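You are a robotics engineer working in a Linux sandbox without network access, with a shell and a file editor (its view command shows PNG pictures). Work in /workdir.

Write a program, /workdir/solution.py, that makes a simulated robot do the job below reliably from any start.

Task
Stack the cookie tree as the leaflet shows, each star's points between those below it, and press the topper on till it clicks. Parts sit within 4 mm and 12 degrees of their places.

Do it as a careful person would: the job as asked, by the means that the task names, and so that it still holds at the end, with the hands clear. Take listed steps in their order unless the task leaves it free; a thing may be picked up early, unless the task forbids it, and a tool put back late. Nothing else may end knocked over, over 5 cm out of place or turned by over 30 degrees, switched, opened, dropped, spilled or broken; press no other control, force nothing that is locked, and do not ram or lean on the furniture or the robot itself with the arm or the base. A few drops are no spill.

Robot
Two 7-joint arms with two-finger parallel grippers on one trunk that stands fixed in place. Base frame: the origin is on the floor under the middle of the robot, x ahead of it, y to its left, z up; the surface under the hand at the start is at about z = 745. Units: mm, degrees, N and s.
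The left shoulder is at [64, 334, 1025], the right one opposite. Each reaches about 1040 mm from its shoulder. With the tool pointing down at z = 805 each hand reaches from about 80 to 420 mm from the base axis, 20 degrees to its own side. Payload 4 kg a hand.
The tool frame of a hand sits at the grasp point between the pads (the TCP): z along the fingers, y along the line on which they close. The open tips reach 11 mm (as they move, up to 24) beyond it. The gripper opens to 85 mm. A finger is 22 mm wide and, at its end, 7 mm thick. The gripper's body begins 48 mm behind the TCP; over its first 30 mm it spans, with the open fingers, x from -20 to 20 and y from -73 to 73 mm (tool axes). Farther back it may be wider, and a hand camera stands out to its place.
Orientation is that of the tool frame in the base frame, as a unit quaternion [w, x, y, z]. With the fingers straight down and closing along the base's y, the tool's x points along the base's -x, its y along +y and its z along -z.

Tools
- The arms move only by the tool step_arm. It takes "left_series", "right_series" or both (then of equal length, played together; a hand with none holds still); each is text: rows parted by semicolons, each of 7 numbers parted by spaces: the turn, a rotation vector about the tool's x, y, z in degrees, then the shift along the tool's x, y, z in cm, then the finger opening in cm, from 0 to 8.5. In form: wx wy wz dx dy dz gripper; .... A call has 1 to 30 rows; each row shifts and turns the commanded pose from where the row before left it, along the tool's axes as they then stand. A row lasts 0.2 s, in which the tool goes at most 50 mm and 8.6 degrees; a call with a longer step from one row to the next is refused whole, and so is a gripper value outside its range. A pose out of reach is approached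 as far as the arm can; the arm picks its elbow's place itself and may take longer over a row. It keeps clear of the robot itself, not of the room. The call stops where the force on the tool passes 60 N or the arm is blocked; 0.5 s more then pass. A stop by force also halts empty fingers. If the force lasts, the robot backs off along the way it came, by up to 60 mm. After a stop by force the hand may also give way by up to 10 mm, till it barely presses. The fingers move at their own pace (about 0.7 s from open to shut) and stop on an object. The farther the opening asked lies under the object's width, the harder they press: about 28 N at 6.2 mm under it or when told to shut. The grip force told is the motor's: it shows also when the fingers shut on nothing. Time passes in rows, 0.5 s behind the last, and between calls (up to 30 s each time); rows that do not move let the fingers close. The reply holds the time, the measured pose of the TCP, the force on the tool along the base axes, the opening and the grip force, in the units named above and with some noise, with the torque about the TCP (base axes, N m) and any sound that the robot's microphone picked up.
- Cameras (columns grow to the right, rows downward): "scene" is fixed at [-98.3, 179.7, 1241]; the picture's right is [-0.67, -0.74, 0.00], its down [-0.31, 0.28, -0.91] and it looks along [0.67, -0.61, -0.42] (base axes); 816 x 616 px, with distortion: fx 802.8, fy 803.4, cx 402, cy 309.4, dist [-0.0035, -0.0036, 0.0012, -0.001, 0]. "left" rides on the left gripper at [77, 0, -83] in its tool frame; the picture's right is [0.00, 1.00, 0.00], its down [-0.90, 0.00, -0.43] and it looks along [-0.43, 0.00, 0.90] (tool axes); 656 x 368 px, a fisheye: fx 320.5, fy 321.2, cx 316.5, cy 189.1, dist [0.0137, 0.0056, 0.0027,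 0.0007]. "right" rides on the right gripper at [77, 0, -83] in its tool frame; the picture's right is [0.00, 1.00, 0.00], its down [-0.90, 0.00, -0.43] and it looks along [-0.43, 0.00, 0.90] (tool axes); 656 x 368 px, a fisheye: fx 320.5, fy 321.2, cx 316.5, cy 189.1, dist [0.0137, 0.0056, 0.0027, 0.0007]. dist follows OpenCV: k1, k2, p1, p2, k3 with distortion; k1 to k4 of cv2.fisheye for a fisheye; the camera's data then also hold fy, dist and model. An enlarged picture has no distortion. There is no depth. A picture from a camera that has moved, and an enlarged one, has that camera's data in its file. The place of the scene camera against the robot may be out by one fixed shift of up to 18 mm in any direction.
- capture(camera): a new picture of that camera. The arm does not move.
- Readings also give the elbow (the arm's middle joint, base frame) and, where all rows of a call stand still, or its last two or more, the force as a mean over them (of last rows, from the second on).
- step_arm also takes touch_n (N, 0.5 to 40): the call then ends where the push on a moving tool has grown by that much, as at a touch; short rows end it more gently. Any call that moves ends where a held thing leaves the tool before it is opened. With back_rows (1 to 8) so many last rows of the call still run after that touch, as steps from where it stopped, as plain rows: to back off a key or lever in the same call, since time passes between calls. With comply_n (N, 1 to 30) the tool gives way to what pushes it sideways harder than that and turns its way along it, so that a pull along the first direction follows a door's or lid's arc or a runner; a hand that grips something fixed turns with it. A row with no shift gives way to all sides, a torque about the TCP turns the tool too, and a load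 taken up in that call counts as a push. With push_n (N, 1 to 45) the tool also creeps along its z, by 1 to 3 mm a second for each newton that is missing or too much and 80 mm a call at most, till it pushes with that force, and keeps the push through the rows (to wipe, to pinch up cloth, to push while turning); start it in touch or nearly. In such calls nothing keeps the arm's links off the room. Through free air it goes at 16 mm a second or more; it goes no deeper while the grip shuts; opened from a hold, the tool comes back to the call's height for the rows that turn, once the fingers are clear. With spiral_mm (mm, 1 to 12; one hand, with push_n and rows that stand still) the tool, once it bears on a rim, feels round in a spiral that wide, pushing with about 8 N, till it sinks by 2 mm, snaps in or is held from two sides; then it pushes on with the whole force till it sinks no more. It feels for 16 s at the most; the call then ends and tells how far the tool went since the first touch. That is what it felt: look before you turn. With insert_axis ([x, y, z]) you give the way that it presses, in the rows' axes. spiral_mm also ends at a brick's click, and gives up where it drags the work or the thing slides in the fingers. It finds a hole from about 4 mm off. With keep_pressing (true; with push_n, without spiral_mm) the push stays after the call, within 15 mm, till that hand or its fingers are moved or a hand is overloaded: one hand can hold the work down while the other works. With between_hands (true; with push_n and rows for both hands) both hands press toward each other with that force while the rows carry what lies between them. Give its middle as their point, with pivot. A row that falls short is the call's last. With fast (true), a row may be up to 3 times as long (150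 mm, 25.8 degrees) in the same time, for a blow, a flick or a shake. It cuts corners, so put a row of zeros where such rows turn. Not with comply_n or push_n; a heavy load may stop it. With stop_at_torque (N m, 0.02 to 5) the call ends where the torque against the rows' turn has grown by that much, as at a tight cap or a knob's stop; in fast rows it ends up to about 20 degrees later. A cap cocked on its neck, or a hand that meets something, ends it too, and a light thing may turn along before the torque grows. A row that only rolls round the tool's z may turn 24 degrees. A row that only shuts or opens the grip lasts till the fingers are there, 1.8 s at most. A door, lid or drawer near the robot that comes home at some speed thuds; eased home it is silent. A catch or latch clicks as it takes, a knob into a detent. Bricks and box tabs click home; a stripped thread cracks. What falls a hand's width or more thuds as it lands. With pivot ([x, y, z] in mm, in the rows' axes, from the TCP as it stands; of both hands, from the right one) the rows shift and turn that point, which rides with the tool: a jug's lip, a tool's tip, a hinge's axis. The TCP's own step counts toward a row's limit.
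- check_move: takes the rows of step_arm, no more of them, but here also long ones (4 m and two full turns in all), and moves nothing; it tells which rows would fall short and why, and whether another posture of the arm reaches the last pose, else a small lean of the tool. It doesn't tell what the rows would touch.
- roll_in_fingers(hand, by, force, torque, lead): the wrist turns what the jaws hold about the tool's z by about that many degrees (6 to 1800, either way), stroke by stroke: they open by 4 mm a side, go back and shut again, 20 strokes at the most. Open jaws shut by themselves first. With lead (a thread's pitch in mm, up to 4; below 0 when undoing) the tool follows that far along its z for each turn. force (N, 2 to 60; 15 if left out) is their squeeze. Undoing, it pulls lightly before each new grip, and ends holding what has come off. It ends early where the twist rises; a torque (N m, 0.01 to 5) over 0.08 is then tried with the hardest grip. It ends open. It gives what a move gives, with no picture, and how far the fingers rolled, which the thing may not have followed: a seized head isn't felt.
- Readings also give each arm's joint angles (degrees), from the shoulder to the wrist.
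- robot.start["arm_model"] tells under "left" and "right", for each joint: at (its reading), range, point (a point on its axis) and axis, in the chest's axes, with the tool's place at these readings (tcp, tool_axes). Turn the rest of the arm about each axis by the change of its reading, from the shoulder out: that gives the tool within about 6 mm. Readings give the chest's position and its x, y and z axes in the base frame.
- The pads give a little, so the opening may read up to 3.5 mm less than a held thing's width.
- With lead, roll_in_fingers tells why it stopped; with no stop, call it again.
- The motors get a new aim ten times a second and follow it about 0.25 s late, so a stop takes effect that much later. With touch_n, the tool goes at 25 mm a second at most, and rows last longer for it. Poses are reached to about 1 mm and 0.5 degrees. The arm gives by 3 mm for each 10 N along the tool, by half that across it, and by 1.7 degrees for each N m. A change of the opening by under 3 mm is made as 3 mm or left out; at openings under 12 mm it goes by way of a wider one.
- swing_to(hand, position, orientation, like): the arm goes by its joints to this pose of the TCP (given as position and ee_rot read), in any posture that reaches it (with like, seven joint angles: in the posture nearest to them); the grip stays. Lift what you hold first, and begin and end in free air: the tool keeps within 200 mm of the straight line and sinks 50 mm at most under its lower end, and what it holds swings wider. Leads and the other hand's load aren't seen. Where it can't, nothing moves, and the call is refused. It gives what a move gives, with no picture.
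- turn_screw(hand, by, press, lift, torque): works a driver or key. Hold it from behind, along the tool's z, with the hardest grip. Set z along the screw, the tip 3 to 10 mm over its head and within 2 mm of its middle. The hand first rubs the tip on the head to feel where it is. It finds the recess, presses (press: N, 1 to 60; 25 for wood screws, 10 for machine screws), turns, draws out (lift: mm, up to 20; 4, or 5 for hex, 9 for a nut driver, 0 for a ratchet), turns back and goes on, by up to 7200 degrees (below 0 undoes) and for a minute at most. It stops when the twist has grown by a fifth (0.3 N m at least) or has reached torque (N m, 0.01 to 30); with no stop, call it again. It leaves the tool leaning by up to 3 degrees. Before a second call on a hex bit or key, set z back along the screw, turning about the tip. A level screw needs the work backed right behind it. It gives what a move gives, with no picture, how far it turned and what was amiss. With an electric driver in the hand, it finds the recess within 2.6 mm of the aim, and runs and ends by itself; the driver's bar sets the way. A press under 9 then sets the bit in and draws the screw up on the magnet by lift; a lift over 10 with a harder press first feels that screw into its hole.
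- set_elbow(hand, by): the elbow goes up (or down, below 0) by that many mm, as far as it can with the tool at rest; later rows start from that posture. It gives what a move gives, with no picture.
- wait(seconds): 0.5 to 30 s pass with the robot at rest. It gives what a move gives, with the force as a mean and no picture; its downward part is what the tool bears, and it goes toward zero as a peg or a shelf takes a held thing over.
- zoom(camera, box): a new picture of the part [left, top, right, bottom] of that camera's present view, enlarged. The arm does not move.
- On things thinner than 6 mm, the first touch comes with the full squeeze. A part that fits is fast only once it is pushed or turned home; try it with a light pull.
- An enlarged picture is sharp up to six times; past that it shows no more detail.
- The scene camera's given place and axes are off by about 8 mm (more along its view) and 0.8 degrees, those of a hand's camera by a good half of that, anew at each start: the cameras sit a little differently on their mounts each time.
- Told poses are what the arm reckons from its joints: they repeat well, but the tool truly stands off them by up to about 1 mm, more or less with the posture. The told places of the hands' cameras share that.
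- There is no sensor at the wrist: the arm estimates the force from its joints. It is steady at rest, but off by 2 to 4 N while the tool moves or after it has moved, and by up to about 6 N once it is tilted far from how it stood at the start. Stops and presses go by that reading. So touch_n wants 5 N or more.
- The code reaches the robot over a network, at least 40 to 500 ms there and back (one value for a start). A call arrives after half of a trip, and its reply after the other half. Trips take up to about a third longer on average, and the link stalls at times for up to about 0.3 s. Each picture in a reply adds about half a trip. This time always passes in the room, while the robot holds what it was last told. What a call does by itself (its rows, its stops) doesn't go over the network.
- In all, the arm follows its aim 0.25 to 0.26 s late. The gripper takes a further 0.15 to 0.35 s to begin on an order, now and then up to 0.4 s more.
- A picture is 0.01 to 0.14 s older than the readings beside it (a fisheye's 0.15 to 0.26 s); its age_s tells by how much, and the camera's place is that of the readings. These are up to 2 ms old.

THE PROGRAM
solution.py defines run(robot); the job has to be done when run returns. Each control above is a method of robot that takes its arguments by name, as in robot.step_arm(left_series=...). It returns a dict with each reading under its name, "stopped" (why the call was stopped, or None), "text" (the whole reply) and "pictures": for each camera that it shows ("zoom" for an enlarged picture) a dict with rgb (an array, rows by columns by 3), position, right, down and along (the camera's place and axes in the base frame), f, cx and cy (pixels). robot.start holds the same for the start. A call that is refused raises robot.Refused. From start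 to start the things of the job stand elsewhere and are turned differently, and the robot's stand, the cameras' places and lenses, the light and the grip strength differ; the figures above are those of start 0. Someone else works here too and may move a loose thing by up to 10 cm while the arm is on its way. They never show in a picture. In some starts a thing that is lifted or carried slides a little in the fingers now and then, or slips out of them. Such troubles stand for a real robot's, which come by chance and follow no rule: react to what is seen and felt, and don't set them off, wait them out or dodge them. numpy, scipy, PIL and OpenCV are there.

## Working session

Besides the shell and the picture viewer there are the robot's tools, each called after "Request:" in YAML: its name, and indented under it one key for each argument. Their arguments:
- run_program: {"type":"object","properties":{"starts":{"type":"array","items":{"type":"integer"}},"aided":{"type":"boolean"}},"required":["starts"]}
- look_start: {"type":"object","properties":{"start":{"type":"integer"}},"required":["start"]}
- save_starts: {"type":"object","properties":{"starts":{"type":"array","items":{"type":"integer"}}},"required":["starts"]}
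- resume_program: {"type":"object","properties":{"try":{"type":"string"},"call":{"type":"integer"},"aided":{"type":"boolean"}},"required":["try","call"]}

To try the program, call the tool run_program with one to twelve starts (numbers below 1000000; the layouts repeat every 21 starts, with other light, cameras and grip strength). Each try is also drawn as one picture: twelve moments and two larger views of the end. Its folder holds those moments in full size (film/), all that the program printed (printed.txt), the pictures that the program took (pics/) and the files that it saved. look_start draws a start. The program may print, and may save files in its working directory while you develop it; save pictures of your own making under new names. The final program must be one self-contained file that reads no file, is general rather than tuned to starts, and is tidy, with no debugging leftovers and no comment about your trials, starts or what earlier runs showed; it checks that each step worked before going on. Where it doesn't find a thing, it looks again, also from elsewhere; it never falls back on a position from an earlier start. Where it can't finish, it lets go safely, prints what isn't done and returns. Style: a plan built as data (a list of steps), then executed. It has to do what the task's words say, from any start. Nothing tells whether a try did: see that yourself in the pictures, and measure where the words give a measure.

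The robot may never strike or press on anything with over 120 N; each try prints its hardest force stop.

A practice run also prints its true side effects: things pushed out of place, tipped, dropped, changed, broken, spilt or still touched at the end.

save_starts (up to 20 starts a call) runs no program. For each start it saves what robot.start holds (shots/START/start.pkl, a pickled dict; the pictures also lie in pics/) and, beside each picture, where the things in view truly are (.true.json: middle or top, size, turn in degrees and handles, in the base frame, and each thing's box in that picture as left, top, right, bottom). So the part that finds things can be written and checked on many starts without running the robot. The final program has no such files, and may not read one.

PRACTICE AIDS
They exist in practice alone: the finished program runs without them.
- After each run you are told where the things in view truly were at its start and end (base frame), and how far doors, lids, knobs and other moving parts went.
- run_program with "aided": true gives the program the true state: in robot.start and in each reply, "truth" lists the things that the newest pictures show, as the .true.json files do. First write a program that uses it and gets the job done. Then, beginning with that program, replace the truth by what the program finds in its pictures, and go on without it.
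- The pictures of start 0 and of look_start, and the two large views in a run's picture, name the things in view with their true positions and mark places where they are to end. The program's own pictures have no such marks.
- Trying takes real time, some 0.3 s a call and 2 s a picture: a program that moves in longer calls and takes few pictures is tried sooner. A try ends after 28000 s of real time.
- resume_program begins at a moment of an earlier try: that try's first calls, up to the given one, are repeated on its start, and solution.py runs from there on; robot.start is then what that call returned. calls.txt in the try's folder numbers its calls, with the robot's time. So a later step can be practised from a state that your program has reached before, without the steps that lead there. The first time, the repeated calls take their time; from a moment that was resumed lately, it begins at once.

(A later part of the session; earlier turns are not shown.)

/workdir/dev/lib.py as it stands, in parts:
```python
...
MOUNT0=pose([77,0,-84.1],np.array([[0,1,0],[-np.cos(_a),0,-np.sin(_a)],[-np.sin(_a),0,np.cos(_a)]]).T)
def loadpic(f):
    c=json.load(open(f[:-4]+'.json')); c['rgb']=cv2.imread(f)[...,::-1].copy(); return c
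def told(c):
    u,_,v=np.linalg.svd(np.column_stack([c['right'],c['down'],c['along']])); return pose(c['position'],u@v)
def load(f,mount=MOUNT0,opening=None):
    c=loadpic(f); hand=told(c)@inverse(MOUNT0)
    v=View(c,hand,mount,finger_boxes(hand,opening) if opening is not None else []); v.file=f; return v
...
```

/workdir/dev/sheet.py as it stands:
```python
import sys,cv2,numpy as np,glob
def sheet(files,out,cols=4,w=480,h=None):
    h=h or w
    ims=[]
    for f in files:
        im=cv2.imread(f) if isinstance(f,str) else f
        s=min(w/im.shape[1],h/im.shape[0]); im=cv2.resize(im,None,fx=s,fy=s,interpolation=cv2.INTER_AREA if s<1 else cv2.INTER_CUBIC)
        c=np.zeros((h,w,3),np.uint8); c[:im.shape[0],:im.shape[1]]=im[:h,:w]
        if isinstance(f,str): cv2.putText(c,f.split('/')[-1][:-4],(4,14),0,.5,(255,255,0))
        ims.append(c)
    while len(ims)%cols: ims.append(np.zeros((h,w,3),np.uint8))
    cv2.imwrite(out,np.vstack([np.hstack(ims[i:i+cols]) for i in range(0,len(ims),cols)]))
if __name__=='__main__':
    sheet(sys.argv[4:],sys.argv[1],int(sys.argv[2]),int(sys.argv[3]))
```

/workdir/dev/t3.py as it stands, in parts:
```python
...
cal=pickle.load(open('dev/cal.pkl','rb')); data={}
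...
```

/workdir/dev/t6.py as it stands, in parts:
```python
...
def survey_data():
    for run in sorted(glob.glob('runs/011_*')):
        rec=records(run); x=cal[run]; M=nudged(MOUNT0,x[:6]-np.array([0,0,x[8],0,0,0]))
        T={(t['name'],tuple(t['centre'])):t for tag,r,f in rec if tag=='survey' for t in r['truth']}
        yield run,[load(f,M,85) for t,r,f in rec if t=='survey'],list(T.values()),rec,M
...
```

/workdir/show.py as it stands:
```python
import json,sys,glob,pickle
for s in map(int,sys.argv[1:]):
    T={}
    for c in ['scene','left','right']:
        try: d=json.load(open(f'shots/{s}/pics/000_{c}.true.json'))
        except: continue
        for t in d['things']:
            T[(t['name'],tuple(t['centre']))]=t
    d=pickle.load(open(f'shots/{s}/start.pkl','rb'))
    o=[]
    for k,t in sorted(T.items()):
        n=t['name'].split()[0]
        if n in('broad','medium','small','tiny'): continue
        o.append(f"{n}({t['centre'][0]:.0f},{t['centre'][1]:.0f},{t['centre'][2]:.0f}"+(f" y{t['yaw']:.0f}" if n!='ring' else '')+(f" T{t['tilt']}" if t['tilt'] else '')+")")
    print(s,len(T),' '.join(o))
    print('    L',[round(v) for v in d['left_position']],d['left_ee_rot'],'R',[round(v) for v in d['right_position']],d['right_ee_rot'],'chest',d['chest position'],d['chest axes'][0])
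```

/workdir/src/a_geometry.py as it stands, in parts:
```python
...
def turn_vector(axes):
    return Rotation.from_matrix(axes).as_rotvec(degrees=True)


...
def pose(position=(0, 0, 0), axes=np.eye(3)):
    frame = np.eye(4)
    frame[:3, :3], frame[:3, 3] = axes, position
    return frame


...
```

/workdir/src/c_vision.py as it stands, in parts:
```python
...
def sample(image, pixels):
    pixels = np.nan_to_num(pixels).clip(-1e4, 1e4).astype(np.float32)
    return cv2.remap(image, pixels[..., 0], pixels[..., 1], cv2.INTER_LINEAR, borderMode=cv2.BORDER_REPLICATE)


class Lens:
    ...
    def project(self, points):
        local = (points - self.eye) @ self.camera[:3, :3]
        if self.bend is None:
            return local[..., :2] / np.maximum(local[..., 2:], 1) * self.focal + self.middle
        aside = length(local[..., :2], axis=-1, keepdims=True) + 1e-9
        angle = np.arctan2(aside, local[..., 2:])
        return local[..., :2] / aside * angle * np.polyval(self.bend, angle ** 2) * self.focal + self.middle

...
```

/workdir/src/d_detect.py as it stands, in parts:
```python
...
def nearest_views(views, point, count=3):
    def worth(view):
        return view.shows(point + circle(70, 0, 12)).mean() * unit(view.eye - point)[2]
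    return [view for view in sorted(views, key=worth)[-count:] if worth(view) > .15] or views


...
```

View /workdir/start0/pics/000_scene.png

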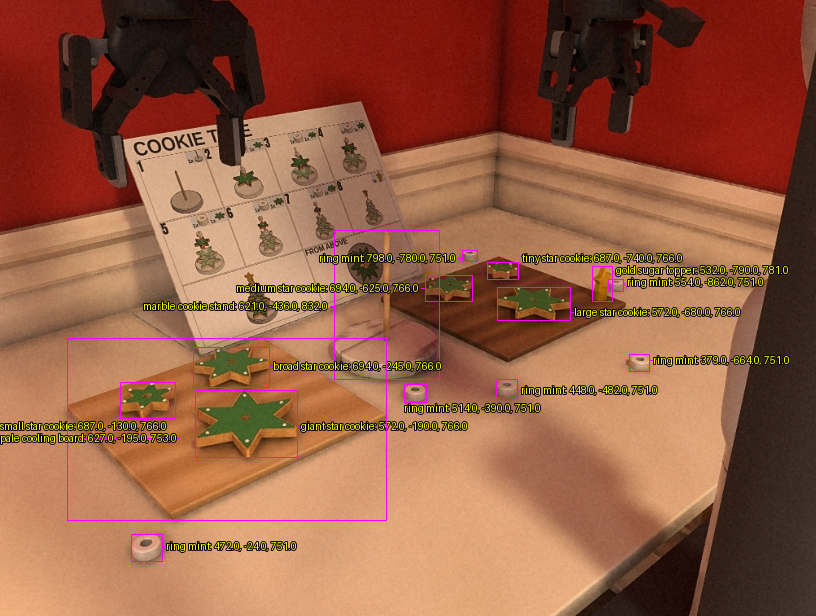

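View /workdir/start0/pics/000_right.png

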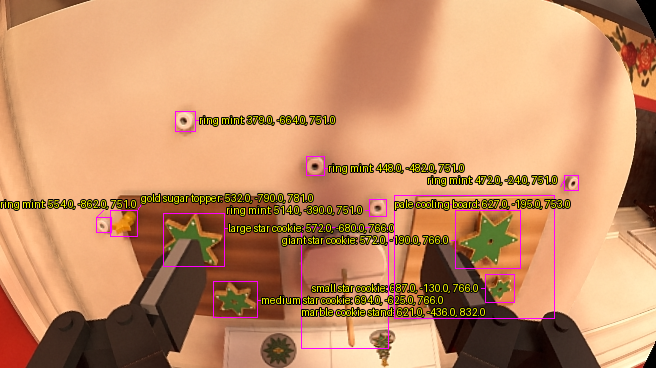

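```bash
cd /workdir && python3 show.py $(seq 0 20) | cut -c1-420; cat shots/14/pics/000_scene.true.json | head -c 1500; cat dev/e9.py dev/e7.py
```

```text
0 15 giant(572,-190,766 y-90) gold(532,-790,781 y-90) large(572,-680,766 y-77) marble(621,-436,832 y2) pale(627,-195,753 y-90) ring(379,-664,751) ring(448,-482,751) ring(472,-24,751) ring(514,-390,751) ring(554,-862,751) ring(798,-780,751)
    L [452, -83, 1099] [0.0, 0.0, 1.0, 0.0] R [363, -482, 1084] [-0.001, 0.001, 1.0, 0.0] chest [0.1, -0.0, 1024.7] [1.0, -0.0002, 0.0]
1 16 dark(578,-712,753 y-79) giant(572,-190,766 y-90) gold(495,-864,781 y50) large(525,-727,766 y-66) marble(506,-446,832 y-177) pale(627,-195,753 y-90) ring(488,-13,751) ring(541,-619,761) ring(647,-392,751) ring(663,-336,758 T40) ring(712,-376,751) ring(720,-463,751)
    L [374, -43, 1041] [0.0, -0.001, 1.0, 0.0] R [405, -563, 1088] [0.0, 0.0, 1.0, 0.0] chest [-0.1, -0.0, 1024.7] [1.0, -0.0002, 0.0]
2 16 dark(541,-676,753 y-90) giant(576,-191,766 y-90) gold(438,-803,781 y-77) large(486,-681,766 y-77) marble(588,-424,832 y-88) pale(631,-196,753 y-90) ring(393,-224,751) ring(451,-479,751) ring(470,-383,751) ring(648,-805,761) ring(707,-475,751) ring(794,-22,751)
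    L [453, -75, 1047] [-0.001, 0.001, 1.0, 0.0] R [362, -512, 999] [0.0, -0.001, 1.0, 0.0] chest [0.0, -0.1, 1024.7] [1.0, -0.0002, 0.0]
3 16 dark(627,-675,753 y-90) giant(572,-190,766 y-90) gold(522,-785,781 y-172) large(572,-680,766 y-77) marble(549,-434,832 y-96) pale(627,-195,753 y-90) ring(396,-404,751) ring(399,-556,751) ring(449,-242,751) ring(488,-16,751) ring(622,-817,757 T37) ring(664,-503,751)
    L [454, -72, 1049] [0.0, 0.001, 1.0, 0.0] R [436, -451, 1084] [0.001, 0.0, 1.0, -0.001] chest [0.1, -0.2, 1024.9] [1.0, 0.0, 0.0]
4 15 giant(572,-240,766 y-90) gold(522,-874,781 y-89) large(561,-764,766 y-76) marble(562,-495,832 y-98) pale(627,-245,753 y-90) ring(442,-134,751) ring(448,-532,751) ring(450,-346,751) ring(546,-135,761) ring(723,-429,751) ring(792,-751,751)
    L [454, -73, 1076] [0.0, 0.0, 1.0, 0.0] R [440, -491, 1098] [0.0, 0.0, 1.0, 0.0] chest [-0.1, -0.1, 1024.8] [1.0, -0.0002, 0.0]
5 16 dark(613,-681,753 y-90) giant(532,-173,766 y-101) gold(518,-796,781 y-90) large(558,-686,766 y-77) marble(623,-434,832 y-91) pale(585,-188,753 y-101) ring(375,-451,751) ring(442,-831,751) ring(509,-29,758 T54) ring(515,-490,751) ring(555,-565,761) ring(754,-861,751)
    L [376, -6, 1043] [0.0, 0.0, 1.0, -0.001] R [444, -633, 993] [0.0, 0.0, 1.0, 0.0] chest [-0.1, 0.0, 1024.8] [1.0, -0.0002, 0.0]
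6 15 giant(572,-190,766 y-90) gold(532,-790,781 y-90) large(572,-680,766 y-77) marble(677,-444,832 y176) pale(627,-195,753 y-90) ring(389,-396,751) ring(452,-467,751) ring(533,-860,751) ring(545,-392,751) ring(670,-829,751) ring(732,-36,751)
    L [374, -33, 1004] [0.0, 0.0, 1.0, 0.0] R [213, -780, 1029] [0.0, 0.0, 1.0, 0.001] chest [0.1, -0.0, 1024.7] [1.0, -0.0002, 0.0]
7 15 giant(552,-294,766 y-91) gold(455,-918,781 y139) large(532,-820,766 y-88) marble(550,-533,832 y-92) pale(607,-300,753 y-91) ring(428,-622,751) ring(531,-704,761) ring(675,-696,756 T31) ring(688,-580,751) ring(692,-494,751) ring(768,-126,751)
    L [374, -38, 990] [0.0, 0.001, 1.0, 0.0] R [448, -483, 1098] [0.0, -0.001, 1.0, 0.0] chest [-0.1, -0.1, 1024.9] [1.0, -0.0002, 0.0]
8 15 giant(511,-245,766 y-93) gold(532,-890,781 y-90) large(572,-780,766 y-77) marble(620,-531,832 y-102) pale(566,-252,753 y-93) ring(433,-474,751) ring(449,-562,751) ring(454,-785,751) ring(505,-514,751) ring(739,-489,751) ring(762,-251,751)
    L [375, -32, 1041] [0.0, 0.0, 1.0, 0.0] R [434, -480, 1082] [0.0, 0.0, 1.0, 0.0] chest [0.0, 0.1, 1024.8] [1.0, 0.0, 0.0]
9 16 dark(627,-725,753 y-90) giant(478,-217,766 y-72) gold(532,-840,781 y-90) large(572,-730,766 y-77) marble(563,-485,832 y-89) pale(532,-205,753 y-72) ring(390,-566,751) ring(418,-494,751) ring(456,-80,758 T46) ring(555,-936,751) ring(701,-453,751) ring(718,-583,757 T38)
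    L [373, -46, 1021] [0.0, 0.0, 1.0, 0.0] R [448, -604, 1032] [-0.001, 0.0, 1.0, 0.001] chest [-0.1, -0.2, 1024.4] [1.0, -0.0002, 0.0]
10 16 dark(627,-675,753 y-90) giant(499,-138,766 y-92) gold(532,-790,781 y-90) large(572,-680,766 y-77) marble(540,-427,832 y-82) pale(554,-145,753 y-92) ring(373,-693,751) ring(405,-352,751) ring(519,-883,751) ring(682,-387,751) ring(855,-654,751) ring(860,-125,751)
    L [374, -39, 1037] [0.0, 0.0, 1.0, 0.0] R [349, -494, 1053] [-0.001, 0.001, 1.0, 0.0] chest [0.3, -0.1, 1024.9] [1.0, -0.0002, 0.0]
11 16 dark(618,-669,753 y-94) giant(572,-190,766 y-90) gold(516,-778,781 y-94) large(563,-671,766 y-81) marble(579,-421,832 y-85) pale(627,-195,753 y-90) ring(342,-452,751) ring(425,-314,751) ring(499,-14,751) ring(542,-864,751) ring(736,-428,751) ring(812,-731,751)
    L [375, -26, 1036] [-0.001, 0.0, 1.0, 0.001] R [477, -582, 1006] [0.0, 0.0, 1.0, 0.0] chest [0.0, -0.1, 1024.8] [1.0, 0.0, 0.0]
12 16 dark(627,-675,753 y-90) giant(572,-190,766 y-90) gold(532,-790,781 y-90) large(572,-680,766 y-77) marble(568,-430,832 y-84) pale(627,-195,753 y-90) ring(460,-622,751) ring(509,-10,751) ring(612,-817,757 T39) ring(645,5,751) ring(689,-391,751) ring(696,-493,751)
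    L [451, -88, 1030] [0.0, 0.0, 1.0, 0.0] R [394, -491, 1078] [0.0, 0.0, 1.0, 0.0] chest [-0.1, 0.1, 1024.7] [1.0, -0.0002, 0.0]
13 15 giant(572,-190,766 y-90) gold(532,-790,781 y-90) large(572,-680,766 y-77) marble(587,-437,832 y-98) pale(627,-195,753 y-90) ring(362,-723,751) ring(426,-459,751) ring(452,-687,751) ring(465,-236,751) ring(572,-847,751) ring(862,-164,751)
    L [540, -67, 1071] [0.0, -0.001, 1.0, 0.001] R [426, -461, 1092] [0.0, -0.001, 1.0, 0.0] chest [-0.1, -0.0, 1024.6] [1.0, 0.0, 0.0]
14 15 giant(569,-217,766 y-92) gold(408,-865,781 y-95) large(457,-758,766 y-82) marble(649,-472,832 y-174) pale(624,-224,753 y-92) ring(373,-371,751) ring(404,-507,751) ring(486,-873,761) ring(569,-112,761) ring(679,-629,751) ring(733,-74,757 T90)
    L [543, -9, 1067] [0.001, 0.001, 1.0, -0.001] R [432, -456, 1094] [0.001, 0.001, 1.0, -0.001] chest [0.1, 0.0, 1024.7] [1.0, 0.0, 0.0]
15 16 dark(591,-709,753 y-82) giant(576,-176,766 y-90) gold(522,-841,781 y-22) large(537,-721,766 y-69) marble(579,-422,832 y-94) pale(631,-181,753 y-90) ring(400,-375,751) ring(472,-407,751) ring(528,-299,761) ring(708,-516,751) ring(737,-454,751) ring(741,-793,757 T38)
    L [533, -105, 992] [0.0, -0.001, 1.0, 0.0] R [440, -539, 1098] [0.0, 0.001, 1.0, -0.001] chest [-0.1, 0.0, 1024.9] [1.0, -0.0002, 0.0]
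16 16 dark(627,-725,753 y-90) giant(565,-253,766 y-89) gold(554,-833,781 y-123) large(572,-730,766 y-77) marble(585,-487,832 y-95) pale(620,-256,753 y-89) ring(367,-370,751) ring(386,-550,751) ring(443,-420,751) ring(449,-839,751) ring(523,-165,761) ring(610,-52,751)
    L [374, -36, 1041] [0.0, 0.001, 1.0, 0.0] R [512, -552, 992] [0.0, 0.0, 1.0, 0.0] chest [-0.0, -0.1, 1024.8] [1.0, -0.0002, 0.0]
17 16 dark(624,-654,753 y-90) giant(530,-139,766 y-98) gold(528,-768,781 y-90) large(569,-658,766 y-77) marble(408,-392,832 y-178) pale(584,-151,753 y-98) ring(590,-444,751) ring(598,1,757 T90) ring(638,-373,751) ring(727,-344,751) ring(768,-142,751) ring(794,-737,751)
    L [375, -24, 1032] [0.0, 0.001, 1.0, 0.0] R [465, -598, 1079] [0.0, 0.0, 1.0, 0.0] chest [0.1, -0.0, 1024.8] [1.0, -0.0002, 0.0]
18 15 giant(622,-190,766 y-90) gold(583,-835,781 y-88) large(619,-724,766 y-75) marble(608,-440,832 y-92) pale(677,-195,753 y-90) ring(423,-630,751) ring(445,-221,751) ring(475,-402,751) ring(499,-270,751) ring(744,-472,751) ring(776,-416,751)
    L [542, -30, 1091] [0.0, 0.0, 1.0, 0.0] R [263, -377, 1094] [0.0, 0.0, 1.0, 0.0] chest [-0.0, -0.1, 1024.8] [1.0, 0.0, 0.0]
19 16 dark(627,-675,753 y-90) giant(551,-186,766 y-91) gold(532,-790,781 y-90) large(572,-680,766 y-77) marble(615,-433,832 y-83) pale(606,-192,753 y-91) ring(415,-577,751) ring(445,-523,751) ring(471,-326,757 T44) ring(612,4,751) ring(738,-808,761) ring(835,-710,751)
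    L [373, -48, 1019] [0.0, 0.0, 1.0, 0.0] R [425, -582, 1071] [0.0, 0.0, 1.0, 0.0] chest [0.0, -0.2, 1024.9] [1.0, 0.0, 0.0]
20 16 dark(617,-715,753 y-94) giant(572,-190,766 y-90) gold(504,-811,781 y13) large(562,-716,766 y-81) marble(550,-427,832 y-92) pale(627,-195,753 y-90) ring(352,-600,751) ring(374,-445,751) ring(419,-362,751) ring(445,-266,751) ring(690,-389,751) ring(778,-723,751)
    L [452, -85, 1045] [0.0, 0.0, 1.0, 0.0] R [499, -563, 1023] [0.0, 0.0, 1.0, 0.0] chest [-0.0, 0.0, 1024.8] [1.0, -0.0002, 0.0]
{"time_s": 0.0, "things": [{"name": "marble cookie stand", "centre": [649.0, -472.0, 832.0], "size": [140.0, 140.0, 174.0], "yaw": -174.0, "tilt": 0, "foot_top_z": [745.0, 919.0], "box": [391, 266, 496, 413]}, {"name": "giant star cookie", "centre": [569.0, -217.0, 766.0], "size": [125.0, 110.0, 11.0], "yaw": -92.0, "tilt": 0, "foot_top_z": [761.0, 772.0], "box": [259, 432, 360, 501]}, {"name": "ring mint", "centre": [373.0, -371.0, 751.0], "size": [25.0, 25.0, 12.0], "yaw": -92.0, "tilt": 0, "foot_top_z": [745.0, 757.0], "box": [526, 501, 551, 524]}, {"name": "large star cookie", "centre": [457.0, -758.0, 766.0], "size": [110.0, 97.0, 11.0], "yaw": -82.0, "tilt": 0, "foot_top_z": [761.0, 772.0], "box": [655, 350, 738, 391]}, {"name": "ring mint", "centre": [733.0, -74.0, 757.0], "size": [25.0, 25.0, 12.0], "yaw": 179.0, "tilt": 90, "foot_top_z": [740.0, 773.0], "box": [122, 437, 138, 460]}, {"name": "broad star cookie", "centre": [689.0, -276.0, 766.0], "size": [95.0, 84.0, 11.0], "yaw": -66.0, "tilt": 0, "foot_top_z": [761.0, 772.0], "box": [263, 387, 338, 426]}, {"name": "ring mint", "centre": [569.0, -112.0, 761.0], "size": [25.0, 25.0, 12.0], "yaw": -38.0, "tilt": 0, "foot_top_z": [755.0, 767.0], "box": [208, 490, 234, 513]}, {"name": "medium star cookie",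 "centre": [583.0, -714.0, 766.0], "size": [80.0, 71.0, 11.0], "yaw": -56.0, "tilt": 0, "foot_top_z": [761.0, 772.0], "box": [576, 333, 627, 361]}, {"name": "ring mint", "centre": [486.0, -873.0, 761.0], "size": [25.0, import sys
def run(robot):
    so=sys.stdout; sys.stdout=open('log.txt','w')
    try: run2(robot)
    finally: sys.stdout.close(); sys.stdout=so
def run2(robot):
    L=Arm(robot,'left'); R=Arm(robot,'right'); up=np.array([0,0,1.])
    def show(t,r):
        R.take(r); S=np.array([60,-335,1025.]); W=R.p-R.R[:,2]*309.5; E=np.array(r['right_elbow']); u=(W-S)/np.linalg.norm(W-S)
        n=np.cross(up,u); n/=np.linalg.norm(n); sw=np.degrees(np.arctan2((E-S)@n,(E-S)@np.cross(u,n)))
        print(t,R.p.round(0),[round(v) for v in R.q],'sw',round(sw),r['stopped'],r['time_s'])
    L.go([L.p[0],L.p[1],max(L.p[2],1060)],quiet=True)
    L.go([350,330,1100],tool_R(0,0),quiet=True)
    def go(p,az,t): show(f'go {az} {t}',R.go(p,tool_R(az,t),quiet=True))
    for p,az,tilt in (([370,-790,1020],0,0),([580,-760,1040],0,18),([610,-450,1040],10,15),([590,-110,1040],35,15),([380,-120,1020],50,0),([370,-450,1020],5,0)): go(p,az,tilt)
    show('elbow',robot.set_elbow(hand='right',by=200))
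    go([570,-190,970],55,0); go([570,-190,970],145,0); go([570,-190,970],235,0); go([570,-190,970],145,0); go([570,-190,970],55,0)
    show('elbow',robot.set_elbow(hand='right',by=200))
    for p,az,tilt in (([530,-240,800],60,20),([530,-240,960],60,20),([560,-430,960],0,20),([560,-430,960],60,20),([380,-660,960],20,38),([380,-660,800],20,38),([380,-660,960],20,38),([600,-440,960],30,38),([400,-400,960],70,38),([400,-400,800],70,38),([400,-400,960],70,38),([800,-30,960],35,38),([800,-30,800],35,38),([800,-30,960],35,38),([600,-440,960],30,38)): go(p,az,tilt)
    show('elbow',robot.set_elbow(hand='right',by=200))
    print(robot.check_move(right_series='0 0 0 0 30 0 8.5; 0 0 -90 0 0 0 8.5; 0 0 0 -60 0 0 8.5'))
    for p,az,tilt,like in (([600,0,1000],270,-45,[-30,20,0,90,0,60,60]),([500,-800,1000],0,20,[40,20,0,90,0,60,-130]),([350,-400,1000],60,38,[0,-20,0,130,0,60,-120])):
        q=Rot.from_matrix(tool_R(az,tilt)).as_quat()
        try: r=robot.swing_to(hand='right',position=p,orientation=[q[3],*q[:3]],like=like); show('swing',r); print(r['text'][:200])
        except Exception as e: print(e)
    # tracking while descending
    go([600,-440,990],30,20); Rt=tool_R(30,20)
    for z in (960,945,935,925,915,900,880,860,840,820):
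        r=R.go([560,-250,z],Rt,mm=40 if z>950 else 5,quiet=True,**({} if z>950 else dict(touch_n=5))); a=R.p.copy(); w=robot.wait(seconds=.5)
        print(z,(a-[560,-250,z]).round(1),(np.array(w['right_position'])-[560,-250,z]).round(1),np.degrees(Rot.from_matrix(R.R@Rt.T).as_rotvec()).round(2),R.F,r['stopped'],r['time_s'])
import sys
def ext(w): return 24-(57.15-np.sqrt(57.15**2-(w/2-5.1)**2))*13/13.9
def run(robot):
    so=sys.stdout; sys.stdout=open('log.txt','w')
    try: run2(robot)
    finally: sys.stdout.close(); sys.stdout=so
def run2(robot):
    L=Arm(robot,'left'); R=Arm(robot,'right'); lx=L.p[0]
    L.go([350,300,1150],tool_R(0,0),quiet=True)
    up=np.array([0,0,1.])
    def get(n):
        r=robot.capture(camera='scene'); return [t for t in r['truth'] if n in t['name']][0],[t for t in r['truth'] if 'marble' in t['name']][0]
    def trial(name,tilt,width,back,daz,lift,tests):
      for off in tests:
        t,m=get(name); D=np.array(m['centre']); bot=np.array(t['centre']); bot[2]=761
        az=(t['yaw']+daz)%60+(0 if name!='large' else 0)
        if az<25 and name=='giant': az+=60
        Rt=tool_R(az,tilt); f=np.array([np.cos(np.radians(az)),np.sin(np.radians(az)),0])
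        tcp=bot-f*back+up*lift-Rt@[11,0,ext(width)]
        held=Rt.T@(bot-tcp)
        R.grip=min(85,width+16)/10
        R.go([R.p[0],R.p[1],980],quiet=True); R.go([tcp[0],tcp[1],980],Rt,quiet=True)
        R.go(tcp+up*10,Rt,quiet=True); R.go(tcp,Rt,touch_n=6,quiet=True)
        r=R.fingers(0); t,m=get(name); print(name,tilt,back,'gripped',t['centre'],t['yaw'],t['tilt'])
        R.go([tcp[0],tcp[1],980],Rt,quiet=True)
        Rp=tool_R(20,tilt); o=Rp[:,1]*off[1]+np.cross(Rp[:,1],up)*off[0]
        at=lambda z:np.array([D[0],D[1],z])+o-Rp@held
        R.go(at(950),Rp,quiet=True); R.go(at(923),Rp,quiet=True); F0=np.array(R.F)
        for z in ((916,912) if off[1]>5 else (905,800)):
            r=R.go(at(z),Rp,mm=4,touch_n=8,quiet=True); t,m=get(name)
            print('   off',off,'z',z,(R.p+R.R@held)[2].round(1),'dF',(R.F-F0).round(1),bool(r['stopped']),'tilt',t['tilt'],'stand',m['centre'][:2],m['tilt'])
            if t['tilt']>5: break
        R.go(at(960),Rp,mm=6,quiet=True)
        R.go([tcp[0],tcp[1],980],Rt,quiet=True); R.go(tcp+up*2,Rt,quiet=True); R.fingers(min(85,width+16))
    tests=[(0,9),(2.5,0),(0,2.5),(-2.5,0)]
    if lx==452.3:
        trial('giant',22,60,37,30,1.0,tests)
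        trial('giant',20,65,59,30,1.0,tests[:1])
    else:
        trial('large',22,53,35,30,-2.5,tests[:2])
        trial('large',34,72,8,0,-3.5,tests[:2])
        trial('giant',34,78,3,0,0.5,tests[:2])
```

```bash
cd /workdir && cat > dev/t7.py <<'EOF'
exec(open('/workdir/dev/lib.py').read())
P=[]
for s in range(40):
    d=pickle.load(open(f'shots/{s}/start.pkl','rb')); w,*v=d['right_ee_rot']
    M=inverse(pose(d['right_position'],Rotation.from_quat([*v,w]).as_matrix()))@told(d['pictures']['right'])
    P.append([*M[:3,3],*turn_vector(M[:3,:3]@MOUNT0[:3,:3].T)])
P=np.array(P); print(P.mean(0),P.std(0),abs(P-P.mean(0)).max(0)); print({k:v for k,v in d['pictures']['right'].items() if k!='rgb'}); print(d.keys())
EOF
python3 dev/t7.py; python3 dev/t3.py 2>&1 | grep -v fing | cut -c1-150; python3 -c "
import pickle,numpy as np
np.set_printoptions(precision=2,suppress=True,linewidth=200)
for k,v in pickle.load(open('/workdir/dev/cal.pkl','rb')).items(): print(k,v[:6]-np.array([0,0,v[8],0,0,0]),v[6:])"
```

```text
[ 76.94   0.01 -84.02   0.    -0.01   0.02] [0.49 0.21 0.5  0.06 0.05 0.05] [2.26 0.49 2.57 0.13 0.11 0.11]
{'position': array([ 357.5, -452.2, 1156.7]), 'right': array([0., 1., 0.]), 'down': array([ 0.9 , -0.  ,  0.43]), 'along': array([ 0.43, -0.  , -0.9 ]), 'f': 320.5, 'cx': 316.5, 'cy': 189.1, 'fy': 321.2, 'dist': array([0.01, 0.01, 0.  , 0.  ]), 'model': 'fisheye', 'age_s': 0.255}
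dict_keys(['stopped', 'text', 'time_s', 'left_position', 'left_ee_rot', 'left_wrist_force', 'left_moment', 'left_opening', 'left_grip_force', 'left_joint angles', 'left_elbow', 'right_position', 'right_ee_rot', 'right_wrist_force', 'right_moment', 'right_opening', 'right_grip_force', 'right_joint angles', 'right_elbow', 'chest position', 'chest axes', 'pictures', 'arm_model'])
start12 [np.float64(0.85), np.float64(0.89), np.float64(0.84), np.float64(0.83), np.float64(0.85)]
   f+4  [-4.68 -0.4   9.54 -0.63  1.09  0.35] star [-1.41  0.55  0.88 -0.04  0.87  0.09] op [0.32 0.18 0.36 0.09 0.36] toe,f,size [ 0.09 -0.   -0.18] 
   f+7  [-5.18  0.04 10.14 -0.15  1.18  0.2 ] star [-0.59  0.3  -0.39 -0.34  0.31  0.14] op [-0.34 -0.4  -0.01 -0.48 -0.  ] toe,f,size [-0.23 -0.   -0
   f+7f [-5.4   0.07 10.65 -0.14  1.17  0.21] star [-0.58  0.32 -0.31 -0.3   0.28  0.13] op [-0.39 -0.45 -0.01 -0.53 -0.01] toe,f,size [-0.2  -0.45 -0
start15 [np.float64(0.85), np.float64(0.89), np.float64(0.85), np.float64(0.82), np.float64(0.86)]
   f+4  [ 0.77 -0.82  3.   -0.6  -0.44  0.08] star [ 0.7   0.36 -0.37  0.04  0.11 -0.35] op [ 0.15  0.18  0.24  0.41 -0.17] toe,f,size [-0.14  0.   -0
   f+7  [ 1.04 -0.58  2.33 -0.43 -0.34  0.09] star [ 0.64 -0.24 -0.26 -0.31 -0.09 -0.43] op [0.7  0.53 0.45 0.85 0.04] toe,f,size [-0.07  0.   -0.17] 
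   f+7f [ 1.25 -0.6   1.82 -0.43 -0.31  0.08] star [ 0.64 -0.25 -0.34 -0.35 -0.07 -0.43] op [0.73 0.56 0.45 0.89 0.04] toe,f,size [-0.1   0.42 -0.2 ] 
start18 [np.float64(0.5), np.float64(0.97), np.float64(0.92), np.float64(0.63), np.float64(0.87)]
   f+4  [ 2.44  1.12  2.63  0.45  0.34 -0.02] star [-0.59 -0.93  1.49 -0.21  0.01 -0.24] op [-5.72  1.5   0.49  1.31  1.4 ] toe,f,size [ 0.11 -0.    0
   f+7  [1.15 1.03 4.31 0.38 0.28 0.  ] star [ 0.08  0.26  0.22 -0.15  0.16 -0.23] op [-7.2   0.12 -0.13 -0.11  0.77] toe,f,size [ 0.1  -0.    0.07] 0
   f+7f [0.41 1.04 6.09 0.38 0.22 0.  ] star [ 0.09  0.28  0.47 -0.    0.06 -0.23] op [-7.39 -0.04 -0.17 -0.26  0.73] toe,f,size [ 0.16 -1.39  0.21] 0
start19 [np.float64(0.85), np.float64(0.92), np.float64(0.89), np.float64(0.89), np.float64(0.91)]
   f+4  [ 2.01 -0.42  3.38  0.   -0.23  0.21] star [-0.84 -0.79  2.37 -0.57 -0.36 -0.39] op [1.02 1.21 1.03 0.62 0.12] toe,f,size [ 0.1   0.   -1.02] 
   f+7  [ 0.78 -1.02  5.09 -0.31 -0.21  0.11] star [-0.54  0.47  0.4  -0.07 -0.13 -0.27] op [-0.44 -0.08  0.34 -0.79 -0.55] toe,f,size [-0.17  0.   -0
   f+7f [ 1.36 -1.01  3.83 -0.31 -0.18  0.12] star [-0.54  0.45  0.22 -0.17 -0.06 -0.28] op [-0.29  0.05  0.38 -0.64 -0.51] toe,f,size [-0.21  1.01 -0
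start2 [np.float64(0.91), np.float64(0.94), np.float64(0.87), np.float64(0.51), np.float64(0.9)]
   f+4  [-4.26  1.51 11.14 -0.86 -0.81 -0.71] star [-1.26  1.72  0.2   0.99  0.26  0.15] op [1.74 1.52 0.85 1.41 0.58] toe,f,size [0.08 0.   0.29] 0.0
   f+7  [-3.75  1.78 10.63 -0.54 -0.93 -0.86] star [-0.66  1.29  1.04  0.56 -0.34  0.17] op [2.16 2.14 1.12 2.05 0.85] toe,f,size [0.18 0.   0.36] 0.1
   f+7f [-2.83  1.82  8.09 -0.49 -0.75 -0.87] star [-0.69  1.26  0.61  0.33 -0.13  0.22] op [2.34 2.37 1.15 2.26 0.88] toe,f,size [0.1  2.16 0.27] 0.1
start26 [np.float64(0.94), np.float64(0.97), np.float64(0.87), np.float64(0.87), np.float64(0.89)]
   f+4  [-9.06  3.99  6.88 -0.05 -0.46 -0.2 ] star [ 0.32 -0.12  0.61 -0.05  0.    0.14] op [0.57 0.75 0.82 0.9  0.58] toe,f,size [ 0.02 -0.    0.02] 
   f+7  [-9.51  3.82  7.64 -0.2  -0.54 -0.16] star [ 0.36  0.6   0.25 -0.04  0.04  0.06] op [-0.1   0.18  0.54  0.27  0.3 ] toe,f,size [ 0.02 -0.   -0
   f+7f [-9.57  3.82  7.79 -0.2  -0.55 -0.16] star [ 0.37  0.61  0.27 -0.03  0.03  0.06] op [-0.11  0.17  0.54  0.26  0.3 ] toe,f,size [ 0.02 -0.13 -0
start3 [np.float64(0.94), np.float64(0.95), np.float64(0.88), np.float64(0.87), np.float64(0.89)]
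   f+4  [-0.36 -0.56  2.8  -0.49  0.2  -0.35] star [ 0.12  0.1  -0.4  -0.04  0.34  0.03] op [0.61 0.59 0.8  0.65 0.43] toe,f,size [ 0.02 -0.    0.43] 
   f+7  [-0.33 -0.33  2.86 -0.33  0.17 -0.34] star [ 0.38 -0.03 -0.34 -0.17  0.09 -0.05] op [0.7  0.51 0.77 0.62 0.41] toe,f,size [ 0.   -0.    0.32] 
   f+7f [-0.7  -0.33  3.75 -0.33  0.14 -0.34] star [ 0.39 -0.01 -0.21 -0.08  0.04 -0.04] op [0.64 0.45 0.77 0.54 0.4 ] toe,f,size [ 0.05 -0.73  0.37] 
start35 [np.float64(0.95), np.float64(0.92), np.float64(0.91), np.float64(0.86), np.float64(0.83)]
   f+4  [-3.03 -1.93  9.49  0.48  0.18  0.12] star [ 0.09 -0.63  0.88 -0.17 -0.16  0.18] op [ 0.3   0.45 -0.21  0.6   0.76] toe,f,size [ 0.   -0.   -0
   f+7  [-3.21 -2.11  9.87  0.37  0.14  0.09] star [ 0.16 -0.22  0.55  0.01 -0.02  0.22] op [-0.    0.2  -0.34  0.33  0.63] toe,f,size [-0.04 -0.   -0
   f+7f [-3.43 -2.1  10.34  0.38  0.13  0.09] star [ 0.16 -0.21  0.62  0.05 -0.05  0.22] op [-0.06  0.14 -0.35  0.27  0.61] toe,f,size [-0.03 -0.4  -0
start38 [np.float64(0.92), np.float64(0.96), np.float64(0.88), np.float64(0.89), np.float64(0.93)]
   f+4  [-1.64 -0.91  6.38  0.38 -0.    1.3 ] star [ 0.05 -0.18  1.43  0.01  0.02 -0.  ] op [1.02 0.99 0.95 0.5  0.06] toe,f,size [ 0.05 -0.   -0.41] 
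   f+7  [-2.33 -0.86  7.21  0.41  0.02  1.31] star [ 0.37  0.37  0.52 -0.07  0.01 -0.04] op [ 0.28  0.24  0.58 -0.29 -0.3 ] toe,f,size [-0.06 -0.   -0
   f+7f [-2.37 -0.85  7.3   0.41  0.02  1.31] star [ 0.37  0.37  0.54 -0.06  0.01 -0.04] op [ 0.27  0.23  0.58 -0.29 -0.3 ] toe,f,size [-0.06 -0.08 -0
start7 [np.float64(0.95), np.float64(0.93), np.float64(0.83), np.float64(0.84), np.float64(0.84)]
   f+4  [ 3.64  1.73  1.66  0.24 -0.04  0.32] star [-0.61  0.79 -0.89 -0.2  -0.05  0.07] op [0.07 0.23 0.52 0.36 0.29] toe,f,size [-0.11 -0.   -0.05] 
   f+7  [ 3.98  1.77  1.33  0.32 -0.13  0.28] star [-0.64  0.62  0.07 -0.09 -0.1   0.12] op [0.4  0.53 0.69 0.67 0.47] toe,f,size [ 0.06 -0.   -0.27] 
   f+7f [ 3.79  1.78  1.79  0.32 -0.15  0.29] star [-0.63  0.62  0.14 -0.06 -0.14  0.12] op [0.37 0.5  0.69 0.64 0.46] toe,f,size [ 0.08 -0.37 -0.24] 
runs/011_start12 [-4.86 -1.07 14.24 -0.61  1.05  0.41] [-0.44  0.44 -2.01 -0.15 -0.76 -0.42  0.87 -0.37]
runs/011_start15 [ 1.19 -1.58  4.78 -0.78 -0.41  0.2 ] [ 0.65 -0.15 -1.09 -0.58 -0.86 -0.5   0.45 -0.33]
runs/011_start18 [ 0.83  1.11 -1.06  0.35  0.38  0.04] [ 0.01  0.38  2.65 -0.28 -0.43 -0.29  0.55 -0.35]
runs/011_start19 [ 0.74 -0.08  6.59  0.04 -0.21  0.02] [-0.58  0.46 -0.37 -0.15 -1.11 -0.65  0.57 -0.41]
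runs/011_start2 [-4.38  1.44  5.01 -0.71 -0.69 -0.71] [-0.74  1.14  3.25  0.01 -0.53 -0.34 -0.44 -0.14]
runs/011_start26 [-9.68  4.2   4.55 -0.08 -0.46 -0.19] [ 0.34  0.61  1.53  0.11 -0.55 -0.37  0.51 -0.29]
runs/011_start3 [-0.36 -1.16  3.29 -0.59  0.17 -0.29] [ 0.47  0.01 -0.35 -0.12 -0.37 -0.26  0.58 -0.29]
runs/011_start35 [-3.34 -1.9   9.17  0.44  0.18  0.1 ] [ 0.15 -0.23  0.67  0.22 -1.05 -0.59  0.56 -0.34]
runs/011_start38 [-2.32 -1.05  6.86  0.33  0.02  1.33] [ 0.38  0.39  0.49 -0.08 -0.75 -0.45  0.54 -0.36]
runs/011_start7 [ 3.88  1.46 -1.94  0.2  -0.05  0.32] [-0.63  0.6   1.43  0.1  -0.6  -0.38  0.46 -0.32]
```

```bash
cd /workdir && sed -i 's/x\[:6\]-np.array/x[:6]+np.array/' dev/t6.py && cat > dev/t8.py <<'EOF'
__name__='x'
exec(open('/workdir/dev/t6.py').read())
ims=[]
for run,views,T,rec,M in survey_data():
    get=lambda n:np.array([t for t in T if n in t['name']][0]['centre'],float)
    out=[]
    for n,off in (('gold',(0,0,3)),('pale',(-100,-100,2)),('dark',(-100,100,2)),('giant',(15,0,6)),('marble',(-40,0,-65))):
        p=get(n)+off; v=nearest_views(views,p,1)[-1]; c=sample(cv2.GaussianBlur(v.colour,(0,0),1.5),v.project(p[None,None]))[0,0]; out.append(f'{n} {c.astype(int)} g{sample(v.green,v.project(p[None,None]))[0,0]:.0f}')
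    print(run[9:],*out,'table',np.median(views[-1].colour.reshape(-1,3),0))
    v=views[0]; r,g,b=cv2.split(cv2.GaussianBlur(v.colour,(0,0),1)); y=np.log((g+8)/(b+8)); y-=np.median(y)
    ims+= [v.colour[...,::-1].astype(np.uint8),cv2.cvtColor(np.clip(y*200,0,255).astype(np.uint8),cv2.COLOR_GRAY2BGR)]
sheet(ims[:12],'pics/a.png',4,480,270)
print(loadpic([f for t,r,f in rec if t[0]=='far'][0])['rgb'].shape,loadpic([f for t,r,f in rec if t=='fingers'][3])['rgb'].shape)
EOF
python3 dev/t8.py
```

```text
start12 gold [229 139  14] g-66 pale [244 149  80] g-56 dark [142  69  37] g-78 giant [ 89 132  56] g44 marble [179 103  85] g-58 table [239. 174. 136.]
start15 gold [217 133  30] g-62 pale [189 112  59] g-60 dark [117  55  28] g-79 giant [ 73 107  42] g39 marble [154  82  62] g-64 table [212. 148. 108.]
start18 gold [237 138  14] g-71 pale [220 129  66] g-61 dark [100  40  20] g-94 giant [ 77 110  44] g38 marble [211 134 101] g-49 table [248. 175. 128.]
start19 gold [213 127   9] g-69 pale [189 109  54] g-63 dark [128  61  30] g-80 giant [66 97 35] g40 marble [174 107  80] g-51 table [209. 145. 102.]
start2 gold [219 129  23] g-67 pale [213 126  65] g-59 dark [148  73  37] g-76 giant [ 71 105  41] g42 marble [174 105  78] g-53 table [214. 147. 105.]
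start26 gold [201 117   7] g-72 pale [192 110  55] g-62 dark [131  64  32] g-78 giant [ 68 101  38] g41 marble [166  97  73] g-56 table [210. 144. 102.]
start3 gold [187 107  11] g-70 pale [180 104  56] g-62 dark [111  52  26] g-80 giant [62 93 37] g41 marble [116  51  38] g-82 table [179. 122.  90.]
start35 gold [223 136  23] g-61 pale [212 117  57] g-69 dark [161  79  39] g-79 giant [ 84 118  44] g36 marble [160  86  63] g-64 table [220. 150. 106.]
start38 gold [191 106   4] g-76 pale [189 106  53] g-65 dark [122  56  26] g-84 giant [65 94 35] g39 marble [187 126  95] g-41 table [201. 137.  97.]
start7 gold [176 102  12] g-74 pale [117  51  24] g-88 dark [107  51  23] g-79 giant [50 70 25] g32 marble [200 142 106] g-36 table [194. 133.  95.]
(656, 656, 3) (656, 656, 3)
```

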